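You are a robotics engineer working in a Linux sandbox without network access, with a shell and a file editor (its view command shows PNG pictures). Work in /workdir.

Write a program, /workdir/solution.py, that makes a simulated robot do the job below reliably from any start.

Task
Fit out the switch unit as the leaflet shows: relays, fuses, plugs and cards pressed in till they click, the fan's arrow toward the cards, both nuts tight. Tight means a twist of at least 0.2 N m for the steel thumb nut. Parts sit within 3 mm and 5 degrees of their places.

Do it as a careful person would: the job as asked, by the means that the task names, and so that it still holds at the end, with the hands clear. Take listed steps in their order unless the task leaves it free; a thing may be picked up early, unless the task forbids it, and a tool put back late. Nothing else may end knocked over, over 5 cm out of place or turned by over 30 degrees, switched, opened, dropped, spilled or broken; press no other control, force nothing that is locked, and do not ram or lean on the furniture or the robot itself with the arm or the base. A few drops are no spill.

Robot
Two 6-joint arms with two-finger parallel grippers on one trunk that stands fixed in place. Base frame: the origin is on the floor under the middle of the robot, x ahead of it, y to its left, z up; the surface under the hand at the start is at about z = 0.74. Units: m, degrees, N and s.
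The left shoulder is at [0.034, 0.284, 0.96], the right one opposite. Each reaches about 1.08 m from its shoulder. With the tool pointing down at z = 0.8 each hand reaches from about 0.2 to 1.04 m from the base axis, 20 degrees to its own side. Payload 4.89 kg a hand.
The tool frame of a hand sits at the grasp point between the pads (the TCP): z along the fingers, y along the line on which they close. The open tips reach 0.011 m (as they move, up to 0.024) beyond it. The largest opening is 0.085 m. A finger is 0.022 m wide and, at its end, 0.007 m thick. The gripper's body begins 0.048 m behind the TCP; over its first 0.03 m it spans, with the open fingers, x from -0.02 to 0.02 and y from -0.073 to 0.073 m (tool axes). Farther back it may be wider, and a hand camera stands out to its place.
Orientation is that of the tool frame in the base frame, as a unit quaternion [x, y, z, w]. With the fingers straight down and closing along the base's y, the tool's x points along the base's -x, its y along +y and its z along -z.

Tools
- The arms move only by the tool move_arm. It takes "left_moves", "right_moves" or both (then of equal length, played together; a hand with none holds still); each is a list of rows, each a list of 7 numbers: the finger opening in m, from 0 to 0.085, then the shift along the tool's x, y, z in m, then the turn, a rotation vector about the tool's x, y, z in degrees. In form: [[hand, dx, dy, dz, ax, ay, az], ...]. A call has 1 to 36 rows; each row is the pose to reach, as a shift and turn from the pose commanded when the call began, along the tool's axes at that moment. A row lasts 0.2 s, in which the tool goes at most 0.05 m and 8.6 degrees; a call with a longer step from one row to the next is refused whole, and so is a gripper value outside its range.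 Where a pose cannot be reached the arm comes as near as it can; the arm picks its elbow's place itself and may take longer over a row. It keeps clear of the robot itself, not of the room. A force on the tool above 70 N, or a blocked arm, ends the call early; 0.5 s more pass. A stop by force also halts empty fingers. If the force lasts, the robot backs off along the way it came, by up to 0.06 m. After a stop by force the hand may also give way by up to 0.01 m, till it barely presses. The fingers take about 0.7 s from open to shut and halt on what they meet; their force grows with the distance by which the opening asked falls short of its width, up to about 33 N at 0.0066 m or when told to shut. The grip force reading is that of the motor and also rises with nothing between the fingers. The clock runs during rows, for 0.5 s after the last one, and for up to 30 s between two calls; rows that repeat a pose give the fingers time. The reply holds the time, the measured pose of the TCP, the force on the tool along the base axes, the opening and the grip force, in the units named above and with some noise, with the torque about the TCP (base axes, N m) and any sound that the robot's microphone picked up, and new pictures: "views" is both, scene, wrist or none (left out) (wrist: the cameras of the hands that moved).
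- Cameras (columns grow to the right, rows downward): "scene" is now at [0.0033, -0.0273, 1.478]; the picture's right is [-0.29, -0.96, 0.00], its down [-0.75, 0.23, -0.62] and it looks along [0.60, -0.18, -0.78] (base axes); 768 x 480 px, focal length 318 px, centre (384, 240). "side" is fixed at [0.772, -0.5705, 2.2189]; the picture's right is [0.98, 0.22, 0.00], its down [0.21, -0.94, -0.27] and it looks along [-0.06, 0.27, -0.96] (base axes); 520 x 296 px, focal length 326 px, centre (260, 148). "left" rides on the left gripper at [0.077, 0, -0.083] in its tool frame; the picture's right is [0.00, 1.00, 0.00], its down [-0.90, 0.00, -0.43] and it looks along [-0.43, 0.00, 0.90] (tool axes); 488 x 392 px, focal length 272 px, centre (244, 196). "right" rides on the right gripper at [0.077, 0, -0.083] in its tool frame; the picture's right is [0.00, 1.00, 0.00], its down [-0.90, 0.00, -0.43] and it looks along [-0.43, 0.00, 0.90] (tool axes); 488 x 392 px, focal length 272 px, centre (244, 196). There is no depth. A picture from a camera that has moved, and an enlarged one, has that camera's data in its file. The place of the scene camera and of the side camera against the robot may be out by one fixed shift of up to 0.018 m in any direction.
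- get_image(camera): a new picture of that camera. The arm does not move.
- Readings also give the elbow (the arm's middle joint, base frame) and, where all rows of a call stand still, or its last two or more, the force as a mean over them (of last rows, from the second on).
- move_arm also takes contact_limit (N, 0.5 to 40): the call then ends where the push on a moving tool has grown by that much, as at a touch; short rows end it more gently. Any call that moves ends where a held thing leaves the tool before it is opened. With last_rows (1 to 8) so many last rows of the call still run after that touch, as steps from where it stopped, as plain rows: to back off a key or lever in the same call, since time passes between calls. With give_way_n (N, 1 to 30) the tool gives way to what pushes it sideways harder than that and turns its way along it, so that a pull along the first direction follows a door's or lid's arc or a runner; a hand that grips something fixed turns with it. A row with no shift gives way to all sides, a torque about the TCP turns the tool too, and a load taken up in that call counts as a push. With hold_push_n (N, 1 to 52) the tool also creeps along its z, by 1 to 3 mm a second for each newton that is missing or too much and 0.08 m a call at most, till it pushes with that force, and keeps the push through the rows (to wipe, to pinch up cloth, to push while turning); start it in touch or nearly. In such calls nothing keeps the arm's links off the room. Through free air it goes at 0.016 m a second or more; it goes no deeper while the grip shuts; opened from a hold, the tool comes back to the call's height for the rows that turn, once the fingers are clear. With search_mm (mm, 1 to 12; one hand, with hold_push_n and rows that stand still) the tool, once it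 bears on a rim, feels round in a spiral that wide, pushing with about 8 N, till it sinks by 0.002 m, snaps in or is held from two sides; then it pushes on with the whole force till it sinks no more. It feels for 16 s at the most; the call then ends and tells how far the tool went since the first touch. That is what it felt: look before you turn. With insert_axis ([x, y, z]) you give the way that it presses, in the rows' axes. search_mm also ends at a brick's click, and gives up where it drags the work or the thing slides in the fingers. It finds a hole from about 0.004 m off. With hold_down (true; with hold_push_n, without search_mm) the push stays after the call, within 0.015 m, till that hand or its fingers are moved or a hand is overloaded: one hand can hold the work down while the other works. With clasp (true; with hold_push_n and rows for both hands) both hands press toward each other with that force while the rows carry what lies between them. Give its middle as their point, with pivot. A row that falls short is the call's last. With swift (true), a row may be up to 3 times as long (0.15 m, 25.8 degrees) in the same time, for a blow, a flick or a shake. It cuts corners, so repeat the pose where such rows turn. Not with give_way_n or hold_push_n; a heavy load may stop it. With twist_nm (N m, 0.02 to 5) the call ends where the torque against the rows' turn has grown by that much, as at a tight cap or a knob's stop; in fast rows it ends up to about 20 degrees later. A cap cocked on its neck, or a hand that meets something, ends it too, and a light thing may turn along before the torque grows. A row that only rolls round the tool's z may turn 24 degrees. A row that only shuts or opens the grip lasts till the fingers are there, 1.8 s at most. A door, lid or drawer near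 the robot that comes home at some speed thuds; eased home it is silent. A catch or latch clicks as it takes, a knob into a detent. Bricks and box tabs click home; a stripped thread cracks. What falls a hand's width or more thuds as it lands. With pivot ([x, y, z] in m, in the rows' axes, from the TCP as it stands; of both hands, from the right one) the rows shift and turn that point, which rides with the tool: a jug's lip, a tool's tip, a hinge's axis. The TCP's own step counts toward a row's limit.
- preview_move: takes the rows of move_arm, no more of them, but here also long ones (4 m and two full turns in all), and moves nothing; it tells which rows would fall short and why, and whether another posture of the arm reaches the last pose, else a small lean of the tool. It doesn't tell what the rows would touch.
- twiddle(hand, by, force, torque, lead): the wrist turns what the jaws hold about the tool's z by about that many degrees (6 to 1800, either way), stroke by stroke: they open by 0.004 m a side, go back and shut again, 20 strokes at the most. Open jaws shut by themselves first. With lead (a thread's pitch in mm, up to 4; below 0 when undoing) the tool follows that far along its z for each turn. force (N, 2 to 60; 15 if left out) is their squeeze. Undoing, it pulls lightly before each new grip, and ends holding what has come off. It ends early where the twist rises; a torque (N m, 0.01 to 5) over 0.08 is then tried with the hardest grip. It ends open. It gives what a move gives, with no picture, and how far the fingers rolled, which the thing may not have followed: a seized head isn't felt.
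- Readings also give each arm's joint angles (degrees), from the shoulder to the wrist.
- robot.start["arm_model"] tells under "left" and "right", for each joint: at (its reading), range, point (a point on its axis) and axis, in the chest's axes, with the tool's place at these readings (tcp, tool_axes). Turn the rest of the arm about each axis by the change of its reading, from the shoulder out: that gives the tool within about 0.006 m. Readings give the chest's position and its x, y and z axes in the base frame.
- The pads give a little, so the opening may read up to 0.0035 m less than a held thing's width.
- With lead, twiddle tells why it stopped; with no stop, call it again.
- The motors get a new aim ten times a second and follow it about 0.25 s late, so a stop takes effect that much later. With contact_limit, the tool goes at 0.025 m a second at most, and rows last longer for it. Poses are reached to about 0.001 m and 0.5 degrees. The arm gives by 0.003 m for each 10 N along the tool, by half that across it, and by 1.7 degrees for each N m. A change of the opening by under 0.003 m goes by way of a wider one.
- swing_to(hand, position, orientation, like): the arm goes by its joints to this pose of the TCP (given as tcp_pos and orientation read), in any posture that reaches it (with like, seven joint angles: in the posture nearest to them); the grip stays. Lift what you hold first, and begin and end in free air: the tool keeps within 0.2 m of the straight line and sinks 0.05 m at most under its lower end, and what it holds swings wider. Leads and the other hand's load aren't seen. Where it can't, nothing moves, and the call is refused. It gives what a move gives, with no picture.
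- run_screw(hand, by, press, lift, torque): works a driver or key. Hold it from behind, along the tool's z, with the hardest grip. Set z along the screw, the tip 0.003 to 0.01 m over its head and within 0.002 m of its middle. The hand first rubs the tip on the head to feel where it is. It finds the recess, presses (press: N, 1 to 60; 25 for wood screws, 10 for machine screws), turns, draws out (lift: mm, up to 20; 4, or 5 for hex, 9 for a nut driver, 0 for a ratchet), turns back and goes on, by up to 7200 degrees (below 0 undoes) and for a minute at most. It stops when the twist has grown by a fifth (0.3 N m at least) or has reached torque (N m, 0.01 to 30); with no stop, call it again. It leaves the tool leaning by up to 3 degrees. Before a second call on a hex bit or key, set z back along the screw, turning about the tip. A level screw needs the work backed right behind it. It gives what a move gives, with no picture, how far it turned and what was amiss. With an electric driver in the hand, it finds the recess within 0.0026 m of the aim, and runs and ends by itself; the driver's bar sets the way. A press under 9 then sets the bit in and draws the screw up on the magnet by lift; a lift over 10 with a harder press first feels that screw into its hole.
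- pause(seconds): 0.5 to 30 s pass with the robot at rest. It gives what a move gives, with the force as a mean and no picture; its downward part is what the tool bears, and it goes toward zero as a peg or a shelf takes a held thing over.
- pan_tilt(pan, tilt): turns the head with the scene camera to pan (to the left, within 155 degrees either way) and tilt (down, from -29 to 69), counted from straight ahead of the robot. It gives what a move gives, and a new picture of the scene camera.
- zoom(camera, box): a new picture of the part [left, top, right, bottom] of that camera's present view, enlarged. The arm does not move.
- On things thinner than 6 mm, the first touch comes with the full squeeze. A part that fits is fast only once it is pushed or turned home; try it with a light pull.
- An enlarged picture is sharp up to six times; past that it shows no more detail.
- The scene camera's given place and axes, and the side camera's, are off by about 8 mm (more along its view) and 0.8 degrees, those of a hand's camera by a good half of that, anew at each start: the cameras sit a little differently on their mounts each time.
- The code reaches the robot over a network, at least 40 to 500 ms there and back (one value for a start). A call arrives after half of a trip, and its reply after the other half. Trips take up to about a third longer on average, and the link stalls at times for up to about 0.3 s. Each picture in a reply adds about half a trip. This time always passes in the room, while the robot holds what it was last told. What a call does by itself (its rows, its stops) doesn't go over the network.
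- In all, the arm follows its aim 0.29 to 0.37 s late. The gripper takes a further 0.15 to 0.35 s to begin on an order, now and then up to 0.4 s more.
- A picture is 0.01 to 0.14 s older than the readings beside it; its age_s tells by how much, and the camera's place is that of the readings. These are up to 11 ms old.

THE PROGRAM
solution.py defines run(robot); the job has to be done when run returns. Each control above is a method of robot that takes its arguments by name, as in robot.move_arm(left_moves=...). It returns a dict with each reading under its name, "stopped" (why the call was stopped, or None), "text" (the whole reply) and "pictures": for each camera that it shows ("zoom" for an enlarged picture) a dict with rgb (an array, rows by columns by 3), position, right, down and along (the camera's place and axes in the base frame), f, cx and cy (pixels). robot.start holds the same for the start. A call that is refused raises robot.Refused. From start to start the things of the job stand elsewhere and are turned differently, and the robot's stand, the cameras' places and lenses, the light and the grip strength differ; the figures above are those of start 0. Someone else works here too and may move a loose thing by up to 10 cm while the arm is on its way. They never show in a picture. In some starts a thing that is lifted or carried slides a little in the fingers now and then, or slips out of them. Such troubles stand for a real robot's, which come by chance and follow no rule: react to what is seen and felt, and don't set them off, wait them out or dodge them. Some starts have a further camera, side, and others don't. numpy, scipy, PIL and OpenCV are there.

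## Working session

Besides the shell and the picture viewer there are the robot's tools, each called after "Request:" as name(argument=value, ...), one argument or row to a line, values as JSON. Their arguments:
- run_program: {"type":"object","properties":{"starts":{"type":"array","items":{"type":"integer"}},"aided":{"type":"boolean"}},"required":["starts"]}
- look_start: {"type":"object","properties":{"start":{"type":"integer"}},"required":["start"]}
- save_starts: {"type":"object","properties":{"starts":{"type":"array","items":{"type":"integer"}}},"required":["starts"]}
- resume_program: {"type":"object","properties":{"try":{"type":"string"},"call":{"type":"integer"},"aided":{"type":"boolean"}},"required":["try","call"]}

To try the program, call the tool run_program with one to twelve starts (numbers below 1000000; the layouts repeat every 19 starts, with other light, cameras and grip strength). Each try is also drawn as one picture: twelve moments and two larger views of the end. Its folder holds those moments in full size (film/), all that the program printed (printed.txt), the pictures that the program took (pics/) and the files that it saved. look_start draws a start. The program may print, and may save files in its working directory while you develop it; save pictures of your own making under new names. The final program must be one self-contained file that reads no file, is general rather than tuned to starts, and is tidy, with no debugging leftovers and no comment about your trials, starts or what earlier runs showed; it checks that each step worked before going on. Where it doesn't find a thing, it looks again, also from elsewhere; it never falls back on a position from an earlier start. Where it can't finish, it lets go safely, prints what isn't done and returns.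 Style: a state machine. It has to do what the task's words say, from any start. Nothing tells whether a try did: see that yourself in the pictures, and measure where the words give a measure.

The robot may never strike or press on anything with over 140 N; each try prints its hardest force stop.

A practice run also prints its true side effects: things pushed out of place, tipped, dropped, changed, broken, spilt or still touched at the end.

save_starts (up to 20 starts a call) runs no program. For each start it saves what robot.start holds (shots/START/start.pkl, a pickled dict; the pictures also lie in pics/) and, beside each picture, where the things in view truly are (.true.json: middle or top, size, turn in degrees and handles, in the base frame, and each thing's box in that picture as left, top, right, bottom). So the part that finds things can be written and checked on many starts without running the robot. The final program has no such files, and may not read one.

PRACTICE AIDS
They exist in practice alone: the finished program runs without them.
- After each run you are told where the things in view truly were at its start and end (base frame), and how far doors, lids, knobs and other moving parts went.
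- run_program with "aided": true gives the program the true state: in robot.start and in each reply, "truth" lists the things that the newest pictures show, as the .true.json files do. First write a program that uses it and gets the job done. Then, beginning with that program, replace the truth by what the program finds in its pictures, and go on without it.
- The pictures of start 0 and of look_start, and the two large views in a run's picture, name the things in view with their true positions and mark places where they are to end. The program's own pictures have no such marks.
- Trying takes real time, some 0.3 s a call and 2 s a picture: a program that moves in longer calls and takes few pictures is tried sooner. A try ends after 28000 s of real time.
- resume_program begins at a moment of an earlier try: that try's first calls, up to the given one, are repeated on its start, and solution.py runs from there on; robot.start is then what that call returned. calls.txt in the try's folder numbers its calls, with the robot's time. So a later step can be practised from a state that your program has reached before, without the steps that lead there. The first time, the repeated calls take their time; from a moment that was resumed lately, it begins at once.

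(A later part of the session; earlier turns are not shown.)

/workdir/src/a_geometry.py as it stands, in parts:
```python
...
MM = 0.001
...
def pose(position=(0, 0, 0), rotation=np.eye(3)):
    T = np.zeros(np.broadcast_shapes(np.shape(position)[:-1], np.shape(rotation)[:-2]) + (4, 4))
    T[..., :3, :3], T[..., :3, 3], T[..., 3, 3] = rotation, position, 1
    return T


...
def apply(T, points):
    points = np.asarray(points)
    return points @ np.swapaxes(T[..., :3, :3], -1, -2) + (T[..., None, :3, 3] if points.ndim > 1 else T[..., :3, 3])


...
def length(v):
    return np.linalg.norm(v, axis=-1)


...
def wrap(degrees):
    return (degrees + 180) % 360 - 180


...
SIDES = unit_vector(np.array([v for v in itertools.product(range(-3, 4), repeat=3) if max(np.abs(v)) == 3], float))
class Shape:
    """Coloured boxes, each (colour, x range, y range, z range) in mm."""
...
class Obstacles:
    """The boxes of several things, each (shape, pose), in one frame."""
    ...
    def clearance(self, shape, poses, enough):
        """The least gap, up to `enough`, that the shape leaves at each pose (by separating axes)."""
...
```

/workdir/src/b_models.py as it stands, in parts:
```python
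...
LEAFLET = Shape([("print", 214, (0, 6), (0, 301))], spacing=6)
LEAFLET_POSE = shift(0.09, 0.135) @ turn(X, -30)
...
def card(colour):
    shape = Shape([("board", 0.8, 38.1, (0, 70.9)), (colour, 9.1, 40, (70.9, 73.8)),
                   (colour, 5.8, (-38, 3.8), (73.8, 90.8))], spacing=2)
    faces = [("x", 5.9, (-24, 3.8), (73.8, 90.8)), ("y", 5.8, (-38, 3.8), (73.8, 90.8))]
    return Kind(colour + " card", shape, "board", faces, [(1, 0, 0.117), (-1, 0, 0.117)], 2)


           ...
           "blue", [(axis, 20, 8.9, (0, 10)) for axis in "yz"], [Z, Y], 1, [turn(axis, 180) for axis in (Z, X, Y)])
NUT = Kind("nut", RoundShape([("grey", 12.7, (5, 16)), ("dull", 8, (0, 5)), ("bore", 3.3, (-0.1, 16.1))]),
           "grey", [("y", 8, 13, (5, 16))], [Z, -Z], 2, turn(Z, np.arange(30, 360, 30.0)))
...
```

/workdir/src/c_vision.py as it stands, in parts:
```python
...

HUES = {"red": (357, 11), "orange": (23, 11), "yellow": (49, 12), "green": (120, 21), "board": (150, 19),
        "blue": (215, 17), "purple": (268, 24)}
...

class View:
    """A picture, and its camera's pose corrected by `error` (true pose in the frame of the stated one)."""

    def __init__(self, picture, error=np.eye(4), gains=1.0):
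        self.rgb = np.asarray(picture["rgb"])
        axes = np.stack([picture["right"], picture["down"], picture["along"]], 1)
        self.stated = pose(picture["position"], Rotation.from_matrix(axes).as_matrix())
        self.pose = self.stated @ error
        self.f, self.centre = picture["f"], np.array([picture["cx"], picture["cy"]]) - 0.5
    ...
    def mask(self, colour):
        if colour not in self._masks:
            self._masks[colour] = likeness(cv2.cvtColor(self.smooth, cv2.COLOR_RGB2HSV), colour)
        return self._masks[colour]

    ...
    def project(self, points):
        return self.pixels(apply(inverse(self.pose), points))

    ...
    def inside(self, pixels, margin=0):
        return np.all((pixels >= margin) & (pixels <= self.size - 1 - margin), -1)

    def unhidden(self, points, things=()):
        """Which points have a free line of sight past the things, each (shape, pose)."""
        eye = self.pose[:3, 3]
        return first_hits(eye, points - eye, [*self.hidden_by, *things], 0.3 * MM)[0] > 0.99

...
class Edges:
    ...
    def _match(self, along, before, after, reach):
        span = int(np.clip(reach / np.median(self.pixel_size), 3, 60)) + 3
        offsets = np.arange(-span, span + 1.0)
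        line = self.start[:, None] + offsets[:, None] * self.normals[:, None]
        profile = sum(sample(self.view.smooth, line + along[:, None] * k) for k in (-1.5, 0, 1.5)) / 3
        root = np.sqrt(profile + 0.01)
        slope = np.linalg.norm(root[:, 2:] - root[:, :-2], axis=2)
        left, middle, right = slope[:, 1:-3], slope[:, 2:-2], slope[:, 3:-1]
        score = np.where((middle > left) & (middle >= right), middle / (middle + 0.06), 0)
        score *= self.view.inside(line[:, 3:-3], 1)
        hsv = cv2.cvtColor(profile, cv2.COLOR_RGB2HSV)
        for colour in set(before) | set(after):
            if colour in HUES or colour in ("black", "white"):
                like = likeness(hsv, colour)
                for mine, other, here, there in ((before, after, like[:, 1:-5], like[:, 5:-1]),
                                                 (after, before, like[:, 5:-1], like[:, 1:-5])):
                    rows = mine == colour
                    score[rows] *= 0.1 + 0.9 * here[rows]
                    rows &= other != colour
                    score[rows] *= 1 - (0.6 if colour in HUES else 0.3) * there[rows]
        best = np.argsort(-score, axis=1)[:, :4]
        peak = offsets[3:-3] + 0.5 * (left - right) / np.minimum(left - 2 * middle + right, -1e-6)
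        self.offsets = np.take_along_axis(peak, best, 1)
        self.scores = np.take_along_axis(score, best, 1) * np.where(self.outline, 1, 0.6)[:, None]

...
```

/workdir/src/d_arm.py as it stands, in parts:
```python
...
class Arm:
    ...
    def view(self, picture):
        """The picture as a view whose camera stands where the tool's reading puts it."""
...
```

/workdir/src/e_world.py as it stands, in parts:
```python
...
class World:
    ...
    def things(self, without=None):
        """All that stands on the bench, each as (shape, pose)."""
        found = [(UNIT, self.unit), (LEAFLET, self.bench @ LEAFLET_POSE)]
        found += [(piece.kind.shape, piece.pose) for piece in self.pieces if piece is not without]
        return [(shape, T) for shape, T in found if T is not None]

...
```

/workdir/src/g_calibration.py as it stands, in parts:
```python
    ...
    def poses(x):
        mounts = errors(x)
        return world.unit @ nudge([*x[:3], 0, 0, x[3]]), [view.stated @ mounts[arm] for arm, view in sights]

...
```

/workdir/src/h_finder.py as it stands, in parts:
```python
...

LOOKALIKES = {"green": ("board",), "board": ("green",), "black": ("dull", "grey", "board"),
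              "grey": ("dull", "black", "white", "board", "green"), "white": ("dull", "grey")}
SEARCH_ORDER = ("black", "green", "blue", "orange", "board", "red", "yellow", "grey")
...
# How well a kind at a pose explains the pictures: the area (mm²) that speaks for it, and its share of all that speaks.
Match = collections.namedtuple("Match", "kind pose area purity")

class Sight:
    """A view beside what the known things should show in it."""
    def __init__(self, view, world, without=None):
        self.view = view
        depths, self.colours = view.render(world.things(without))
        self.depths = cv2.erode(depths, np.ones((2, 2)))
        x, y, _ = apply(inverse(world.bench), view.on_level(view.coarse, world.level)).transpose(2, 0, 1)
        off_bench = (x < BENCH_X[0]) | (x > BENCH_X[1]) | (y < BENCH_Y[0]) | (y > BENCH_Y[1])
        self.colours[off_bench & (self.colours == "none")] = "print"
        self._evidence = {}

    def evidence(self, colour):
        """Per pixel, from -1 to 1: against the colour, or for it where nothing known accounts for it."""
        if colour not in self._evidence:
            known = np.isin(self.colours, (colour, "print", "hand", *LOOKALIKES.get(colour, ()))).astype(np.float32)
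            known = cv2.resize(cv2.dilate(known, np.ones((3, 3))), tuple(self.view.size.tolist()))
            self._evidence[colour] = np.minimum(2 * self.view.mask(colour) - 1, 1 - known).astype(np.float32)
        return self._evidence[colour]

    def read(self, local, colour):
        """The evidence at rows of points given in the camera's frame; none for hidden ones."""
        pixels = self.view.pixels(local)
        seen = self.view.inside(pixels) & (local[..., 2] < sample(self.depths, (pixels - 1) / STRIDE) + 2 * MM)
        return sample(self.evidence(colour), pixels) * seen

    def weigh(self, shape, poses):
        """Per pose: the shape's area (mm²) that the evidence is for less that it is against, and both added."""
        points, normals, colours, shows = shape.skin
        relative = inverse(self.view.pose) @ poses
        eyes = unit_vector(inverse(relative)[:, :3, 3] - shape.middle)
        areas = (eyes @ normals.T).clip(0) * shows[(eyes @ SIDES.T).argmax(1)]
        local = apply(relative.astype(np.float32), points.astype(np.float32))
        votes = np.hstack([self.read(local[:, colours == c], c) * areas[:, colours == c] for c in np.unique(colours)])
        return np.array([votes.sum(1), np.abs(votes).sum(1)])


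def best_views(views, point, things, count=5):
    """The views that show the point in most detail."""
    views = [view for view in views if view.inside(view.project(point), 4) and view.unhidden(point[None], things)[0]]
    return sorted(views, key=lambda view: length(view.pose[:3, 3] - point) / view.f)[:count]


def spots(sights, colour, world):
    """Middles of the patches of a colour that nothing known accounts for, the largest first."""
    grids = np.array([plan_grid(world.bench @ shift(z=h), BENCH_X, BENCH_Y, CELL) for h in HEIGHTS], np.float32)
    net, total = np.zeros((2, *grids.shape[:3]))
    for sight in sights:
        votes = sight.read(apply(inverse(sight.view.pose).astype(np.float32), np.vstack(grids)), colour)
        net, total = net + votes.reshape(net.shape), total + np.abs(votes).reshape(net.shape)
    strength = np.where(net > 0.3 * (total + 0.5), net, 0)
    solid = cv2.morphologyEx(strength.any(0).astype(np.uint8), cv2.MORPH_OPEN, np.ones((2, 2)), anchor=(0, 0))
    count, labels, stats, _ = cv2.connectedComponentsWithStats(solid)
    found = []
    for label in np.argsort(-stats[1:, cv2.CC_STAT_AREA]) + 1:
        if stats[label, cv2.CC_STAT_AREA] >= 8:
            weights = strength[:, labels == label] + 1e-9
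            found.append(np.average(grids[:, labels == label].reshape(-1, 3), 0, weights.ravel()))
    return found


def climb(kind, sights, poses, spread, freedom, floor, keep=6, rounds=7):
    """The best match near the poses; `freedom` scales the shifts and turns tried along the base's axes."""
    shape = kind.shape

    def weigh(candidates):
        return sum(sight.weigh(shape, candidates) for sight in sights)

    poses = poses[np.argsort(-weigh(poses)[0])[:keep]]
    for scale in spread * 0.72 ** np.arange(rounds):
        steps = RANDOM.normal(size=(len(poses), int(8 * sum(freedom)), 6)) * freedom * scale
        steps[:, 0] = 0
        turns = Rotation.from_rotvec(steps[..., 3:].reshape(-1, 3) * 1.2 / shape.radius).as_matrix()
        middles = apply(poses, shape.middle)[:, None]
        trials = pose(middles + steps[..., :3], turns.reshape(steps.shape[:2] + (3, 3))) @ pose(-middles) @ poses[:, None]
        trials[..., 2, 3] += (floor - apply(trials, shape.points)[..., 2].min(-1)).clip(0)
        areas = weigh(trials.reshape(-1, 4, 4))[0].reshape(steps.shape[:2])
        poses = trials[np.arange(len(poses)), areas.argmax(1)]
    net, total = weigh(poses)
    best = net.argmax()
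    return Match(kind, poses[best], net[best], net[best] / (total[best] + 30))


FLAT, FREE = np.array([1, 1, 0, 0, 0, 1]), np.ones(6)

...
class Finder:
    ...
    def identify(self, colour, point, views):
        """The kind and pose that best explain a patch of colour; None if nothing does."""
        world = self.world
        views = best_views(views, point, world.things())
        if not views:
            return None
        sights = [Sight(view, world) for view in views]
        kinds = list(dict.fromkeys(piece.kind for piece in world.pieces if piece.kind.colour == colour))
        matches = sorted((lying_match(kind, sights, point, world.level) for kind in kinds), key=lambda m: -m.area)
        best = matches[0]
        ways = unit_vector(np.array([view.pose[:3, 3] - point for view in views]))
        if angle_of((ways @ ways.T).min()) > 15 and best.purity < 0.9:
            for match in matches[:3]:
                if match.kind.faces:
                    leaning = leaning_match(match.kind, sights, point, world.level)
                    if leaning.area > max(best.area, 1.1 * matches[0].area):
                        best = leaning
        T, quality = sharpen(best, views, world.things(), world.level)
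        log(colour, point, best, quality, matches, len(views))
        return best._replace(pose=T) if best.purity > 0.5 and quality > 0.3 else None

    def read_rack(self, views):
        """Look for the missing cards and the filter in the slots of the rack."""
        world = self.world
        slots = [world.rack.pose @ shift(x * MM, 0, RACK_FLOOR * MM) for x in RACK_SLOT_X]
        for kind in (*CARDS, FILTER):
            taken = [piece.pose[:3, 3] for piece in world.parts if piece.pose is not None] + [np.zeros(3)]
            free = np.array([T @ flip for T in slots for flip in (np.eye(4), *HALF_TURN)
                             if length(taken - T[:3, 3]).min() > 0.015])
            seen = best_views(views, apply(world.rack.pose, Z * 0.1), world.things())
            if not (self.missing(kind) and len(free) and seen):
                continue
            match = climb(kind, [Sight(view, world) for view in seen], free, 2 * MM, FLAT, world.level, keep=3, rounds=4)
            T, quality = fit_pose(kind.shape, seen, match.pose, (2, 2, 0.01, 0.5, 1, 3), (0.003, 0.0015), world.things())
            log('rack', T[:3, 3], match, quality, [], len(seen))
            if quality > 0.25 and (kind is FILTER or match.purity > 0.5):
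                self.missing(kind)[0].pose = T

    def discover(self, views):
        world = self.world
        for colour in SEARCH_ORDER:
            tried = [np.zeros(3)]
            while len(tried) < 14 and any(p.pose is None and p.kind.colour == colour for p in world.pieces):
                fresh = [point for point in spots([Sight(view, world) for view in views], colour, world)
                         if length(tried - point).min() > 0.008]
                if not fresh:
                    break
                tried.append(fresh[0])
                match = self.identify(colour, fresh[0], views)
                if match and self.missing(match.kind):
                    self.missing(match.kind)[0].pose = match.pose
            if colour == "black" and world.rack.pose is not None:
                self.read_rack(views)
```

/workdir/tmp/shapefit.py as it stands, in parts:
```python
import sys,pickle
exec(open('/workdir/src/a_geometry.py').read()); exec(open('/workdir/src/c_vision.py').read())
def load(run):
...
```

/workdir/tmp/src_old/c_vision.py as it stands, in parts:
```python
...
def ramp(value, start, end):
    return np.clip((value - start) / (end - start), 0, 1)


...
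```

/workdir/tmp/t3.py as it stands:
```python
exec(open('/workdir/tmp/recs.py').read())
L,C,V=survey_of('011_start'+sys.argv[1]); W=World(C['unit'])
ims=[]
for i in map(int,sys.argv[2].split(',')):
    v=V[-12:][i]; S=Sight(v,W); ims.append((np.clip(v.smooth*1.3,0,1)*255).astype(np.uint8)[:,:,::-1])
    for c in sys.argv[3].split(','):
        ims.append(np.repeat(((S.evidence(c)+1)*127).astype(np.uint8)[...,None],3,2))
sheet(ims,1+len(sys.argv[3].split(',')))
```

View /workdir/tmp/a.png

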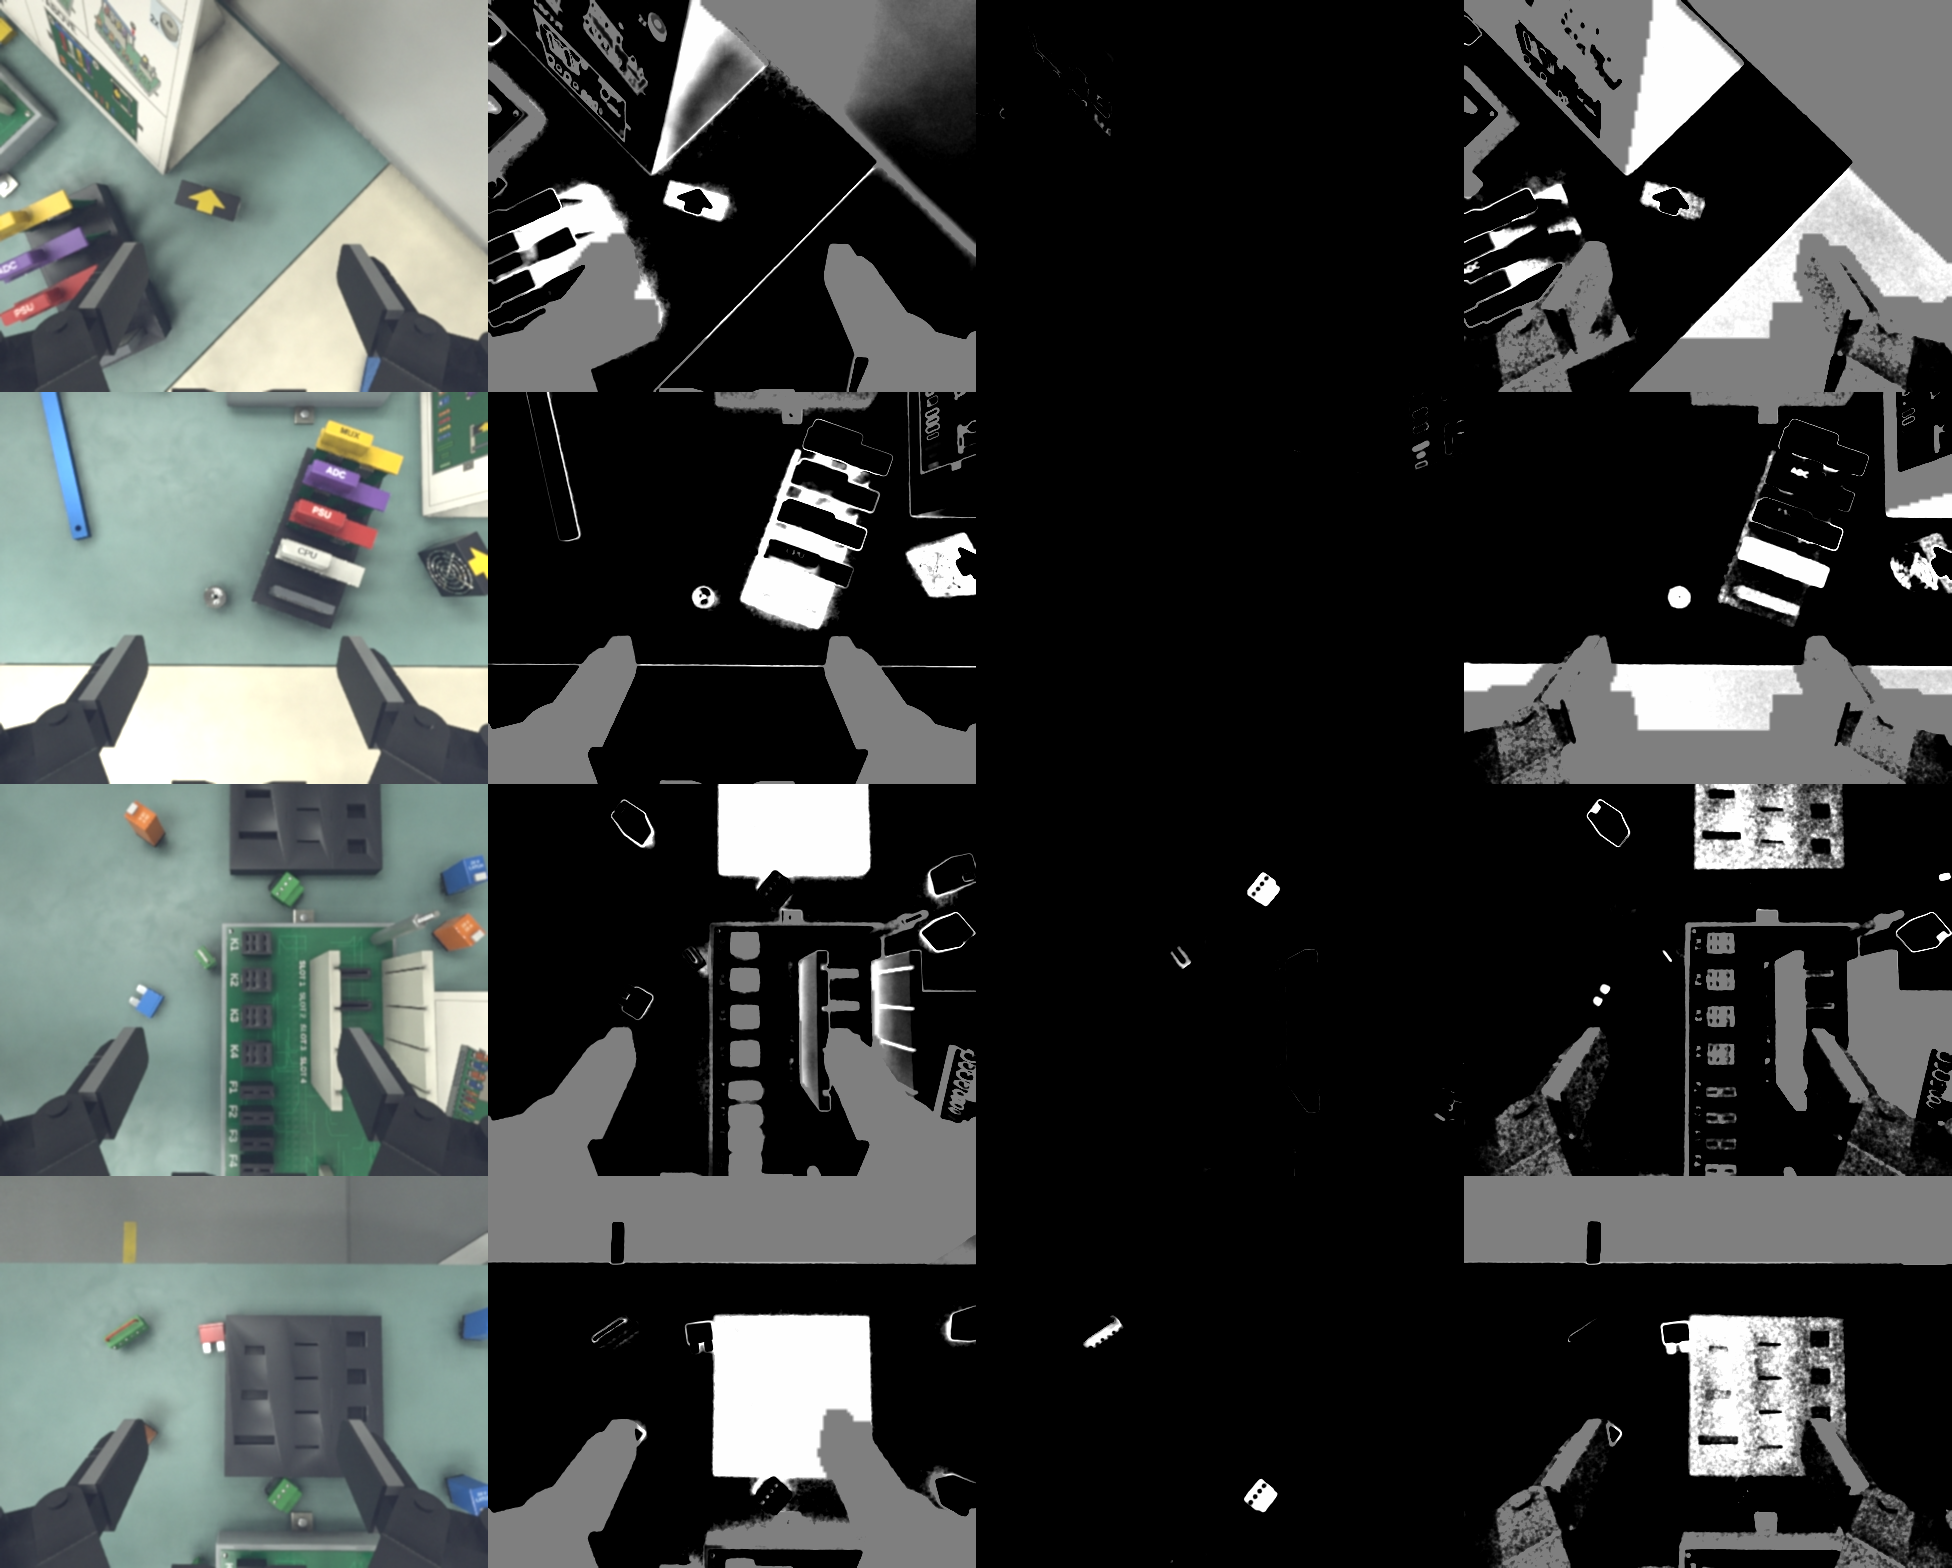

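```bash
cd /workdir; python3 - <<'E'
p='src/c_vision.py'; s=open(p).read()
a=s.index('HUES = {'); b=s.index('class View')
s=s[:a]+'''# Per colour: its hue, the half width of that, and the least saturation.
HUES = {"red": (357, 11, 0.15), "orange": (23, 11, 0.22), "yellow": (49, 12, 0.28), "green": (115, 27, 0.14),
        "board": (150, 19, 0.24), "blue": (215, 17, 0.26), "purple": (268, 24, 0.2)}
TABLE_COLOUR = np.array([0.432, 0.51, 0.485])
STRIDE = 3


def likeness(hsv, colour):
    """How much each pixel (hue in degrees, saturation and value in 0..1) looks like the colour."""
    hue, saturation, value = hsv[..., 0], hsv[..., 1], hsv[..., 2]
    chroma = value * saturation
    if colour in HUES:
        middle, half, least = HUES[colour]
        return (ramp(np.abs(wrap(hue - middle)), half + 4, half - 3) * ramp(saturation, least, least + 0.12)
                * ramp(chroma, *((0.025, 0.06) if colour == "green" else (0.04, 0.09))))
    if colour == "vivid":
        return ramp(saturation, 0.24, 0.36) * ramp(chroma, 0.05, 0.09)
    if colour == "black":
        not_bench = np.maximum(ramp(np.abs(hue - 155), 15, 40), ramp(chroma, 0.05, 0.02))
        return ramp(value, 0.6, 0.42) * ramp(chroma, 0.13, 0.08) * not_bench
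    neutral = ramp(saturation * np.cos(np.radians(hue - 161)), 0.115, 0.06) * ramp(saturation, 0.22, 0.13)
    if colour == "white":
        return ramp(value, 0.36, 0.52) * neutral
    beige = ramp(chroma, 0.04, 0.07) * ramp(np.abs(hue - 55), 35, 20)
    return ramp(value, 0.14, 0.24) * neutral * (1 - beige)


'''+s[b:]
s=s.replace('if colour in HUES or colour in ("black", "white"):','if colour in HUES or colour in ("black", "white", "grey"):')
s=s.replace('score[rows] *= 0.1 + 0.9 * here[rows]','score[rows] *= 1 - (0.5 if colour == "grey" else 0.9) * (1 - here[rows])')
open(p,'w').write(s)
p='src/b_models.py'; s=open(p).read()
s=s.replace('("bore", 3.3','("black", 3.3')
open(p,'w').write(s)
p='src/h_finder.py'; s=open(p).read()
s=s.replace('"black": ("dull", "grey", "board"),','"black": ("dull", "grey", "white", "board"),')
s=s.replace('''        self.colours[off_bench & (self.colours == "none")] = "print"
''','''        under_leaflet = (np.abs(x - LEAFLET_POSE[0, 3]) < LEAFLET.hi[0, 0] + 0.004) & (y > LEAFLET_POSE[1, 3])
        self.colours[(off_bench | under_leaflet) & (self.colours == "none")] = "print"
''')
s=s.replace('''            self._evidence[colour] = np.minimum(2 * self.view.mask(colour) - 1, 1 - known).astype(np.float32)
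''','''            like = self.view.mask(colour)
            against = (1 - like) * (1 - 0.7 * self.view.mask("vivid") * (1 - known))
            self._evidence[colour] = np.minimum(like - against, 1 - known).astype(np.float32)
''')
s=s.replace('''    best = net.argmax()
    return Match(kind, poses[best], net[best], net[best] / (total[best] + 30))
''','''    best = net.argmax()
    swollen = poses[best] @ pose(shape.middle, np.eye(3) * 1.5) @ pose(-shape.middle)
    overflow = max(weigh(swollen[None])[0, 0] * 1.5 ** 2 - net[best], 0)
    return Match(kind, poses[best], net[best] - overflow, (net[best] - overflow) / (total[best] + 30))
''')
open(p,'w').write(s)
E
python3 tmp/t2.py 13
```

```text
  black [-312.   -7.   28.] n5 -> kit tray a114226 p1.00 q0.35 flat=True | [('kit tray', 114226), ('card rack', 69011), ('fan', -1120)] 2.4
  black [318.   8.  24.] n4 -> card rack a19218 p0.57 q0.49 flat=True | [('card rack', 19217), ('fan', 7184), ('kit tray', -5377)] 3.4
  black [ 563. -396.   29.] n1 -> kit tray a3640 p0.99 q0.09 flat=True | [('kit tray', 3639), ('card rack', 3088), ('fan', 1401)] 3.8
  black [379. 159.  28.] n2 -> fan a3960 p0.96 q0.58 flat=True | [('fan', 3959), ('card rack', -4817), ('kit tray', -8731)] 4.2
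  rack [347.  10.   4.] n1 -> red card a709 p0.39 q0.45 flat=False | [] 4.3
  rack [381.  -3.   4.] n1 -> white card a838 p0.48 q0.45 flat=False | [] 4.3
  rack [278.  36.   4.] n1 -> yellow card a487 p0.20 q0.55 flat=False | [] 4.4
  rack [316.  21.   4.] n1 -> purple card a696 p0.35 q0.24 flat=False | [] 4.4
  rack [417. -11.   4.] n1 -> filter a0 p0.00 q0.68 flat=False | [] 4.4
  green [-221.  -23.   17.] n5 -> medium plug a3551 p0.86 q0.52 flat=True | [('medium plug', 3551), ('short plug', 2745), ('long plug', 1661)] 6.7
  green [-404. -200.   17.] n3 -> long plug a1523 p0.74 q0.46 flat=False | [('long plug', 1217), ('medium plug', 1002), ('short plug', 781)] 8.2
  green [-138. -112.   24.] n5 -> short plug a976 p0.62 q0.58 flat=False | [('short plug', 839), ('medium plug', 348), ('long plug', 89)] 10.6
  blue [ 234. -291.   13.] n5 -> bar a13363 p1.00 q0.79 flat=True | [('bar', 13362), ('blue fuse', 2061), ('blue relay', 1660)] 11.4
  blue [-415.  187.   29.] n2 -> blue relay a1639 p0.92 q0.58 flat=True | [('blue relay', 1638), ('blue fuse', 1208), ('bar', -507)] 11.9
  blue [-234.  169.   26.] n4 -> blue relay a4174 p0.96 q0.64 flat=True | [('blue relay', 4173), ('blue fuse', 1427), ('bar', -1019)] 12.5
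  blue [ -90. -179.   12.] n5 -> blue fuse a3652 p0.96 q0.77 flat=True | [('blue fuse', 3652), ('blue relay', 857), ('bar', -1542)] 13.2
  orange [-169.  159.   29.] n5 -> orange relay a4496 p0.97 q0.71 flat=True | [('orange relay', 4496), ('orange fuse', 1737)] 14.0
  orange [-290. -181.   25.] n4 -> orange relay a3772 p0.96 q0.71 flat=True | [('orange relay', 3772), ('orange fuse', 1423)] 14.6
  orange [-174.  240.   12.] n4 -> orange fuse a2275 p0.89 q0.66 flat=True | [('orange fuse', 2275), ('orange relay', 374)] 16.0
  board [271.  35.  56.] n5 -> yellow card a6362 p0.79 q0.40 flat=False | [('red card', 100), ('yellow card', 3), ('white card', 0), ('purple card', 0)] 18.4
  red [346.  46.  38.] n1 -> red fuse a165 p0.53 q0.24 flat=True | [('red fuse', 164)] 19.1
  red [-402. -103.   21.] n1 -> red fuse a701 p0.93 q0.78 flat=True | [('red fuse', 701)] 19.4
  yellow [ 48. 118.  13.] n5 -> yellow fuse a1620 p0.82 q0.68 flat=True | [('yellow fuse', 1620)] 20.3
  grey [ 560. -398.   29.] n1 -> filter a3254 p0.92 q0.26 flat=True | [('filter', 3253), ('nut', -133)] 20.8
  grey [318. 207.  14.] n1 -> filter a289 p0.91 q0.29 flat=True | [('filter', 288), ('nut', 66)] 21.1
  grey [ 143. -180.   17.] n5 -> nut a2197 p0.87 q0.59 flat=True | [('nut', 2196), ('filter', -95)] 22.4
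  grey [ 413. -105.   30.] n1 -> nut a475 p0.93 q0.47 flat=True | [('nut', 474), ('filter', -61)] 22.7
13 missing ['red card', 'white card', 'purple card'] 22.73297142982483
  BAD grey air filter filter [ 3.6 -1.1  0.4] 0 0 -110 -110.0
  BAD long link plug long plug [-0.1 -0.5 -0.7] 172 0 -55 125.0
  BAD short link plug short plug [-1.4  2.   1. ] 166 0 -142 37.0
  BAD red plug-in card yellow card [24.5 66.5 -1.6] 1 1 -109 -110.0
  BAD white plug-in card filter [ -9.4 -35.1 -14.6] 0 1 -110 -110.0
```

```bash
cd /workdir; python3 - <<'E'
p='src/h_finder.py'; s=open(p).read()
a=s.index('def best_views'); b=s.index('def spots')
s=s[:a]+'''def best_views(views, point, radius, things, count=5):
    """The views that show most of what is within the radius of the point."""
    points = point + radius * SIDES[SIDES[:, 2] > 0.25][::3]
    shares = [(view.inside(view.project(points), 4) & view.unhidden(points, things)).mean() for view in views]
    ranked = sorted(zip(shares, views), key=lambda pair: length(pair[1].pose[:3, 3] - point) / pair[1].f / (pair[0] + 0.01))
    return [view for share, view in ranked if share > 0.3][:count]


'''+s[b:]
s=s.replace('''        views = best_views(views, point, world.things())
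        if not views:
            return None
        sights = [Sight(view, world) for view in views]
        kinds = list(dict.fromkeys(piece.kind for piece in world.pieces if piece.kind.colour == colour))
''','''        kinds = list(dict.fromkeys(piece.kind for piece in world.pieces if piece.kind.colour == colour))
        views = best_views(views, point, 0.7 * min(kind.shape.radius for kind in kinds), world.things())
        if not views:
            return None
        sights = [Sight(view, world) for view in views]
''')
s=s.replace('''                    if leaning.area > max(best.area, 1.1 * matches[0].area):
''','''                    propped = Obstacles(world.things()).clearance(match.kind.shape, leaning.pose[None], 0.01)[0] < 3 * MM
                    if leaning.area > max(best.area, (1.1 if propped else 1.5) * matches[0].area):
''')
s=s.replace("seen = best_views(views, apply(world.rack.pose, Z * 0.1), world.things())","seen = best_views(views, apply(world.rack.pose, Z * 0.03), 0.09, world.things())")
s=s.replace('''    return np.array([votes.sum(1), np.abs(votes).sum(1)])''','''    return np.array([votes.sum(1), np.abs(votes).sum(1)])''')
open(p,'w').write(s)
p='src/b_models.py'; s=open(p).read()
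s=s.replace('''shape = Shape([("board", 0.8, 38.1, (0, 70.9)), (colour''','''shape = Shape([("dull", 0.8, 38.1, (0, 56)), ("board", 0.8, 38.1, (56, 70.9)), (colour''') if 0 else s
open(p,'w').write(s)
E
python3 tmp/t2.py 13 | grep -v '^  \(blue\|orange\)'; python3 tmp/t3.py 13 0,2,3 board,white,purple
```

```text
  black [-312.   -7.   28.] n5 -> kit tray a116101 p1.00 q0.39 flat=True | [('kit tray', 116100), ('card rack', 70586), ('fan', -1424)] 2.6
  black [318.   8.  24.] n4 -> card rack a19218 p0.57 q0.49 flat=True | [('card rack', 19217), ('fan', 7184), ('kit tray', -5377)] 3.8
  black [ 563. -396.   29.] n1 -> kit tray a3640 p0.99 q0.09 flat=True | [('kit tray', 3639), ('card rack', 3088), ('fan', 1401)] 4.3
  black [379. 159.  28.] n2 -> fan a3960 p0.96 q0.58 flat=True | [('fan', 3959), ('card rack', -4817), ('kit tray', -8731)] 4.8
  rack [347.   8.   4.] n2 -> red card a327 p0.09 q0.43 flat=False | [] 4.9
  rack [381.  -2.   4.] n2 -> white card a44 p0.02 q0.42 flat=False | [] 4.9
  rack [278.  35.   4.] n2 -> yellow card a3222 p0.60 q0.62 flat=False | [] 5.0
  rack [313.  22.   4.] n2 -> purple card a1321 p0.41 q0.52 flat=False | [] 5.1
  rack [415. -23.   4.] n2 -> filter a-520 p-0.95 q0.27 flat=False | [] 5.1
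  green [-221.  -23.   17.] n5 -> medium plug a3622 p0.88 q0.52 flat=True | [('medium plug', 3622), ('short plug', 2744), ('long plug', 1665)] 7.8
  green [-404. -200.   17.] n3 -> long plug a1217 p0.62 q0.37 flat=True | [('long plug', 1217), ('medium plug', 1002), ('short plug', 781)] 9.5
  green [-138. -112.   24.] n5 -> short plug a839 p0.48 q0.62 flat=True | [('short plug', 839), ('medium plug', 348), ('long plug', 89)] 11.9
  red [346.  46.  38.] n1 -> red fuse a193 p0.60 q0.23 flat=True | [('red fuse', 193)] 18.1
  red [-402. -103.   21.] n1 -> red fuse a701 p0.93 q0.78 flat=True | [('red fuse', 701)] 18.5
  yellow [ 48. 118.  13.] n5 -> yellow fuse a1742 p0.83 q0.68 flat=True | [('yellow fuse', 1741)] 19.5
  grey [ 560. -398.   29.] n1 -> filter a3256 p0.92 q0.26 flat=True | [('filter', 3255), ('nut', -131)] 20.0
  grey [318. 207.  14.] n1 -> filter a293 p0.91 q0.31 flat=True | [('filter', 292), ('nut', 66)] 20.4
  grey [ 143. -180.   17.] n5 -> nut a2197 p0.86 q0.58 flat=True | [('nut', 2196), ('filter', -97)] 21.7
  grey [ 413. -105.   30.] n1 -> nut a475 p0.93 q0.48 flat=True | [('nut', 474), ('filter', -61)] 22.1
13 missing ['short plug', 'red card', 'white card', 'purple card'] 22.096108198165894
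  BAD grey air filter filter [-8.2  1.   0.4] 0 0 -117 -110.0
  BAD short link plug blue fuse [-71.9 -47.5 -13.8] 88 0 150 37.0
  BAD red plug-in card yellow card [24.6 68.7  0.8] 0 1 -109 -110.0
  BAD white plug-in card filter [-21.2 -33.  -14.6] 0 1 -117 -110.0
```

View /workdir/tmp/a.png

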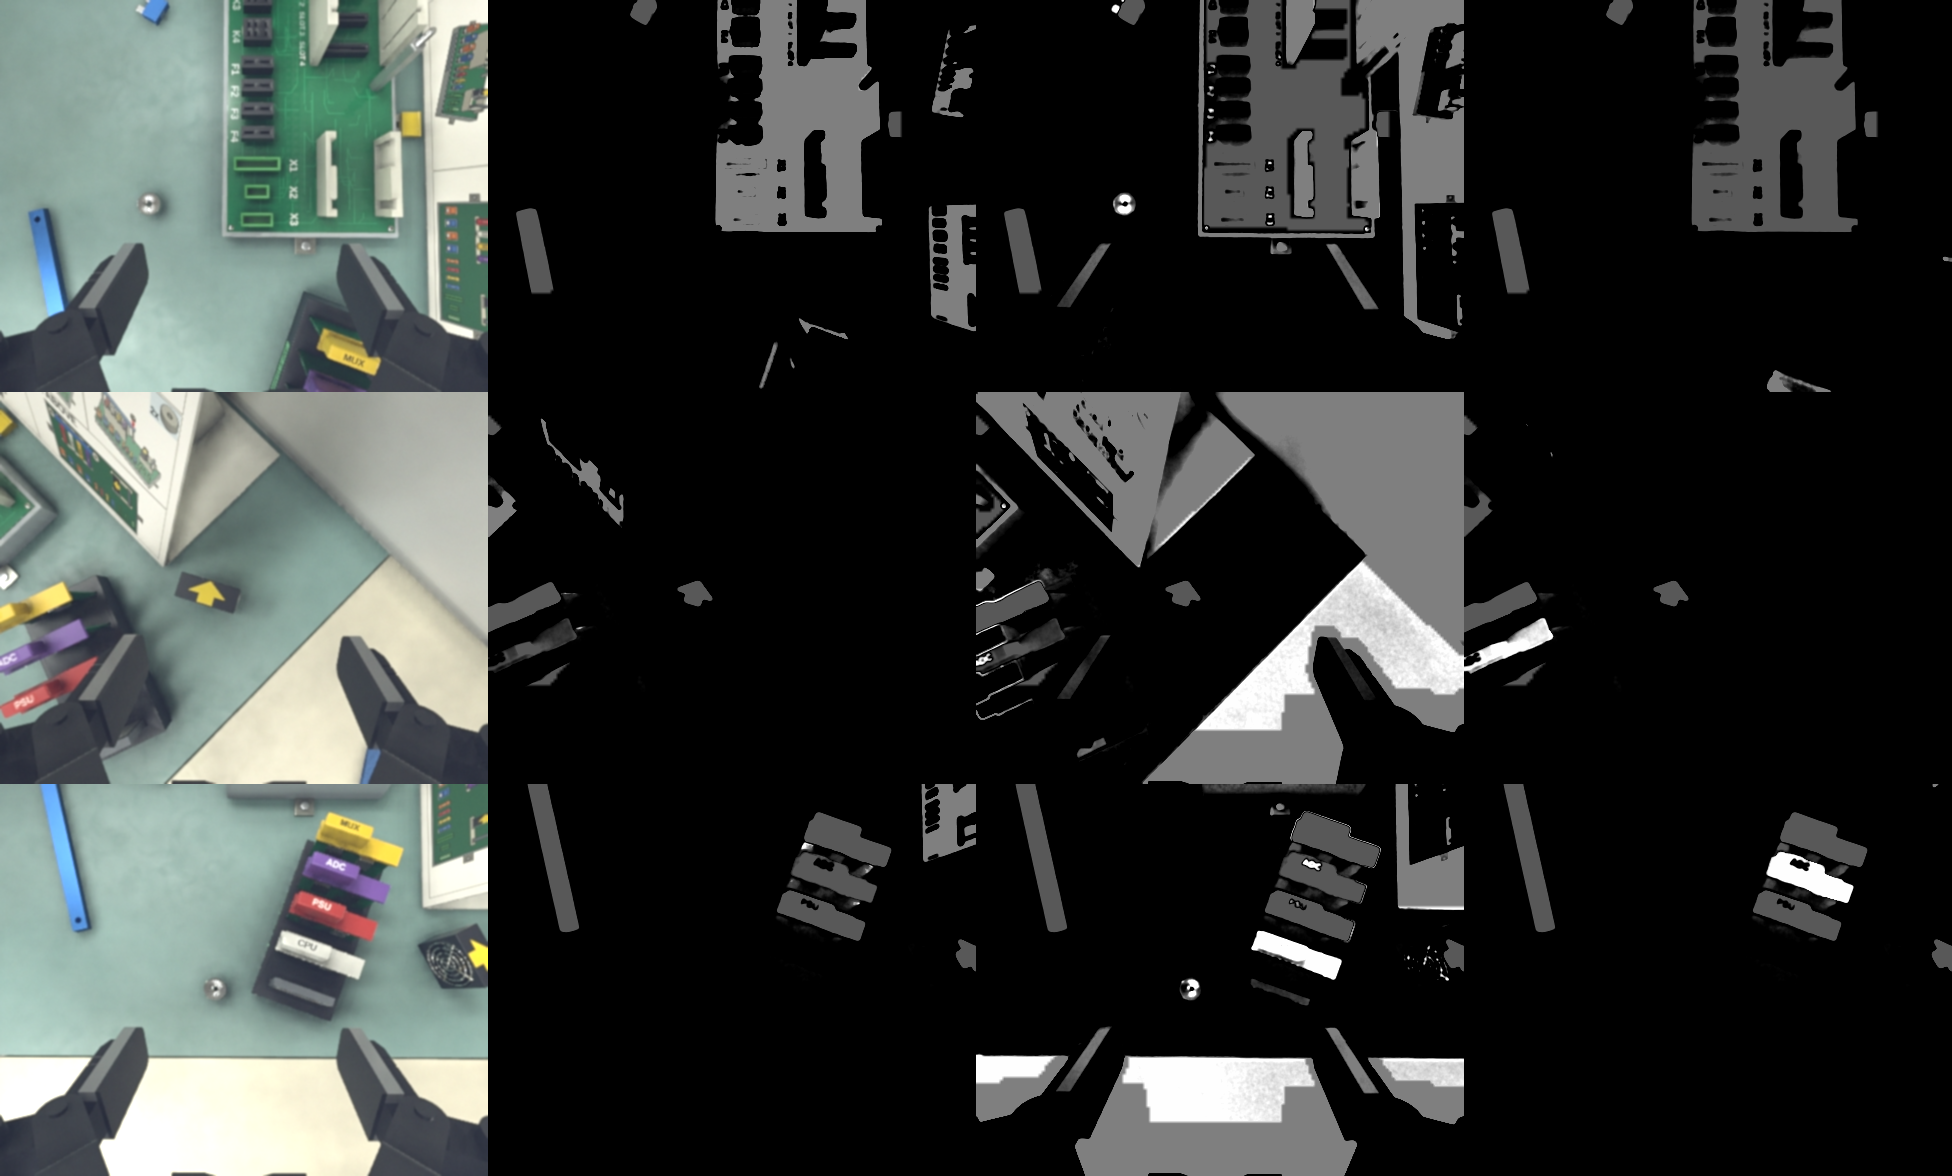

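```bash
cd /workdir; python3 - <<'E'
p='src/c_vision.py'; s=open(p).read()
s=s.replace('''    if colour == "black":
''','''    if colour == "dark":
        return ramp(value, 0.3, 0.22)
    if colour == "black":
''')
open(p,'w').write(s)
p='src/h_finder.py'; s=open(p).read()
s=s.replace('''            self._evidence[colour] = np.minimum(like''','''            if colour in ("board", "grey"):
                against *= 1 - self.view.mask("dark")
            self._evidence[colour] = np.minimum(like''')
s=s.replace('''Match = collections.namedtuple("Match", "kind pose area purity")''','''Match = collections.namedtuple("Match", "kind pose area purity quality", defaults=[0.0])''')
s=s.replace('''        return best._replace(pose=T) if best.purity > 0.5 and quality > 0.3 else None''','''        return best._replace(pose=T, quality=quality) if best.purity > 0.35 and quality > 0.3 else None''')
s=s.replace("match.purity > 0.5):","match.purity > 0.35):")
a=s.index('    def discover')
s=s[:a]+'''    def discover(self, views):
        """Account for the patches of colour in the views with missing pieces; a clearer match ousts a doubtful one."""
        world = self.world
        for colour in SEARCH_ORDER:
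            merits = {piece: 0.0 for piece in world.pieces if piece.pose is None and piece.kind.colour == colour}
            tried = [np.zeros(3)]
            while merits and min(merits.values()) < 0.4 and len(tried) < 12:
                fresh = [point for point in spots([Sight(view, world) for view in views], colour, world)
                         if length(tried - point).min() > 0.008]
                if not fresh:
                    break
                tried.append(fresh[0])
                match = self.identify(colour, fresh[0], views)
                piece = match and min((p for p in merits if p.kind is match.kind), key=merits.get, default=None)
                if piece and match.purity * match.quality > merits[piece]:
                    piece.pose, merits[piece] = match.pose, match.purity * match.quality
            if colour == "black" and world.rack.pose is not None:
                self.read_rack(views)
'''
open(p,'w').write(s)
E
(python3 tmp/t2.py 13 0 2 6 8 10 > tmp/o1.txt & python3 tmp/t2.py 11 12 16 17 18 > tmp/o2.txt; wait); grep -h -A1 'missing\|BAD' tmp/o1.txt tmp/o2.txt | grep 'missing\|BAD'
```

```text
13 missing [] 30.17933988571167
  BAD grey air filter filter [ 3.5 -1.   0.4] 0 0 70 -110.0
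  BAD white plug-in card white card [-0.9  0.4  0.8] 1 1 68 -110.0
0 missing [] 32.27084755897522
  BAD grey air filter filter [ 3.1 -1.2  0.6] 0 0 70 -111.0
  BAD blue retaining bar bar [3.6 2.4 0.6] 0 0 -143 36.0
  BAD blue blade fuse blue fuse [ 1.1  1.9 -3.6] 88 69 78 -84.0
2 missing ['blue fuse'] 34.917043924331665
  BAD grey air filter filter [-3.  -0.5 -0.2] 2 0 -93 -93.0
  BAD blue blade fuse orange fuse [  27.6 -159.7  -18.3] 88 0 -30 -95.0
  BAD long link plug medium plug [ 46.9 -22.2   0.2] 0 0 165 -155.0
6 missing [] 29.63589644432068
  BAD grey air filter filter [ 0.2 -0.3  0.7] 0 0 92 -88.0
  BAD blue retaining bar bar [0.7 9.  0.7] 0 0 -93 -93.0
  BAD orange relay orange relay [  1.9  -0.3 -11.6] 90 0 177 -20.0
  BAD red blade fuse red fuse [ 0.8  1.2 -4.5] 88 106 -20 -24.0
  BAD white plug-in card white card [-0.8 -0.1  1.1] 1 1 92 -88.0
8 missing ['medium plug'] 33.310980796813965
  BAD yellow blade fuse yellow fuse [ 8.7 -8.4  0.2] 88 88 -44 -45.0
  BAD medium link plug orange relay [  45.2 -121.6    5.7] 0 0 153 -95.0
10 missing ['red card', 'purple card'] 41.5121808052063
  BAD grey air filter white card [ 4.7 36.8 14.8] 2 0 -99 -98.0
  BAD orange relay orange relay [ 3.9 -4.3 -4.8] 90 61 -161 -89.0
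  BAD orange relay orange relay [13.3 -4.6 -8.8] 90 0 -157 -155.0
  BAD red plug-in card white card [ -5.3 -35.2  -0.2] 2 1 -99 -98.0
11 missing ['card rack', 'red card', 'white card', 'purple card'] 41.820642948150635
  BAD grey air filter filter [ 1.7 11.9 25.8] 90 0 83 -97.0
  BAD red blade fuse red fuse [  4.8 -10.3  -3.6] 88 88 -67 -149.0
  BAD red plug-in card filter [ -7.3 -61.1  10.8] 90 1 83 -97.0
  BAD white plug-in card filter [ -3.3 -24.1  10.8] 90 1 83 -97.0
12 missing ['kit tray', 'red card', 'white card'] 50.2532856464386
  BAD grey air filter filter [ 0.1 -3.5 -0.5] 2 0 83 -86.0
  BAD yellow blade fuse yellow fuse [ 7.2 -8.  -3.7] 88 70 -64 -81.0
  BAD long link plug long plug [-2.7  0.4 -2.4] 167 0 -167 -167.0
  BAD red plug-in card purple card [-3.1 37.1 -0.1] 0 1 -85 -86.0
  BAD white plug-in card filter [  3.1 -40.5 -15.5] 2 1 83 -86.0
16 missing ['card rack', 'red card', 'white card', 'purple card'] 32.17677283287048
  BAD grey air filter yellow card [  4.9 147.9  15.1] 2 0 -92 -92.0
  BAD red plug-in card yellow card [ 2.9 74.9  0.1] 2 1 -92 -92.0
  BAD white plug-in card yellow card [3.900e+00 1.119e+02 1.000e-01] 2 1 -92 -92.0
17 missing ['red card', 'white card'] 34.427815675735474
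  BAD orange relay orange relay [-5.9 -1.  -9.5] 90 0 -76 104.0
  BAD short link plug short plug [-0.6  0.1  0.9] 176 0 121 121.0
  BAD red plug-in card purple card [ 2.1 36.6 -0. ] 1 1 -93 -93.0
  BAD white plug-in card filter [ -2.  -36.8 -15.4] 1 1 -93 -93.0
18 missing [] 27.524489164352417
  BAD grey air filter filter [ 8.4 -1.2 -0.5] 1 0 91 -94.0
  BAD medium link plug medium plug [ 0.5  0.5 -2.6] 90 90 -174 172.0
  BAD white plug-in card white card [ 6.6 -0.2 -0.1] 0 1 -92 -94.0
```

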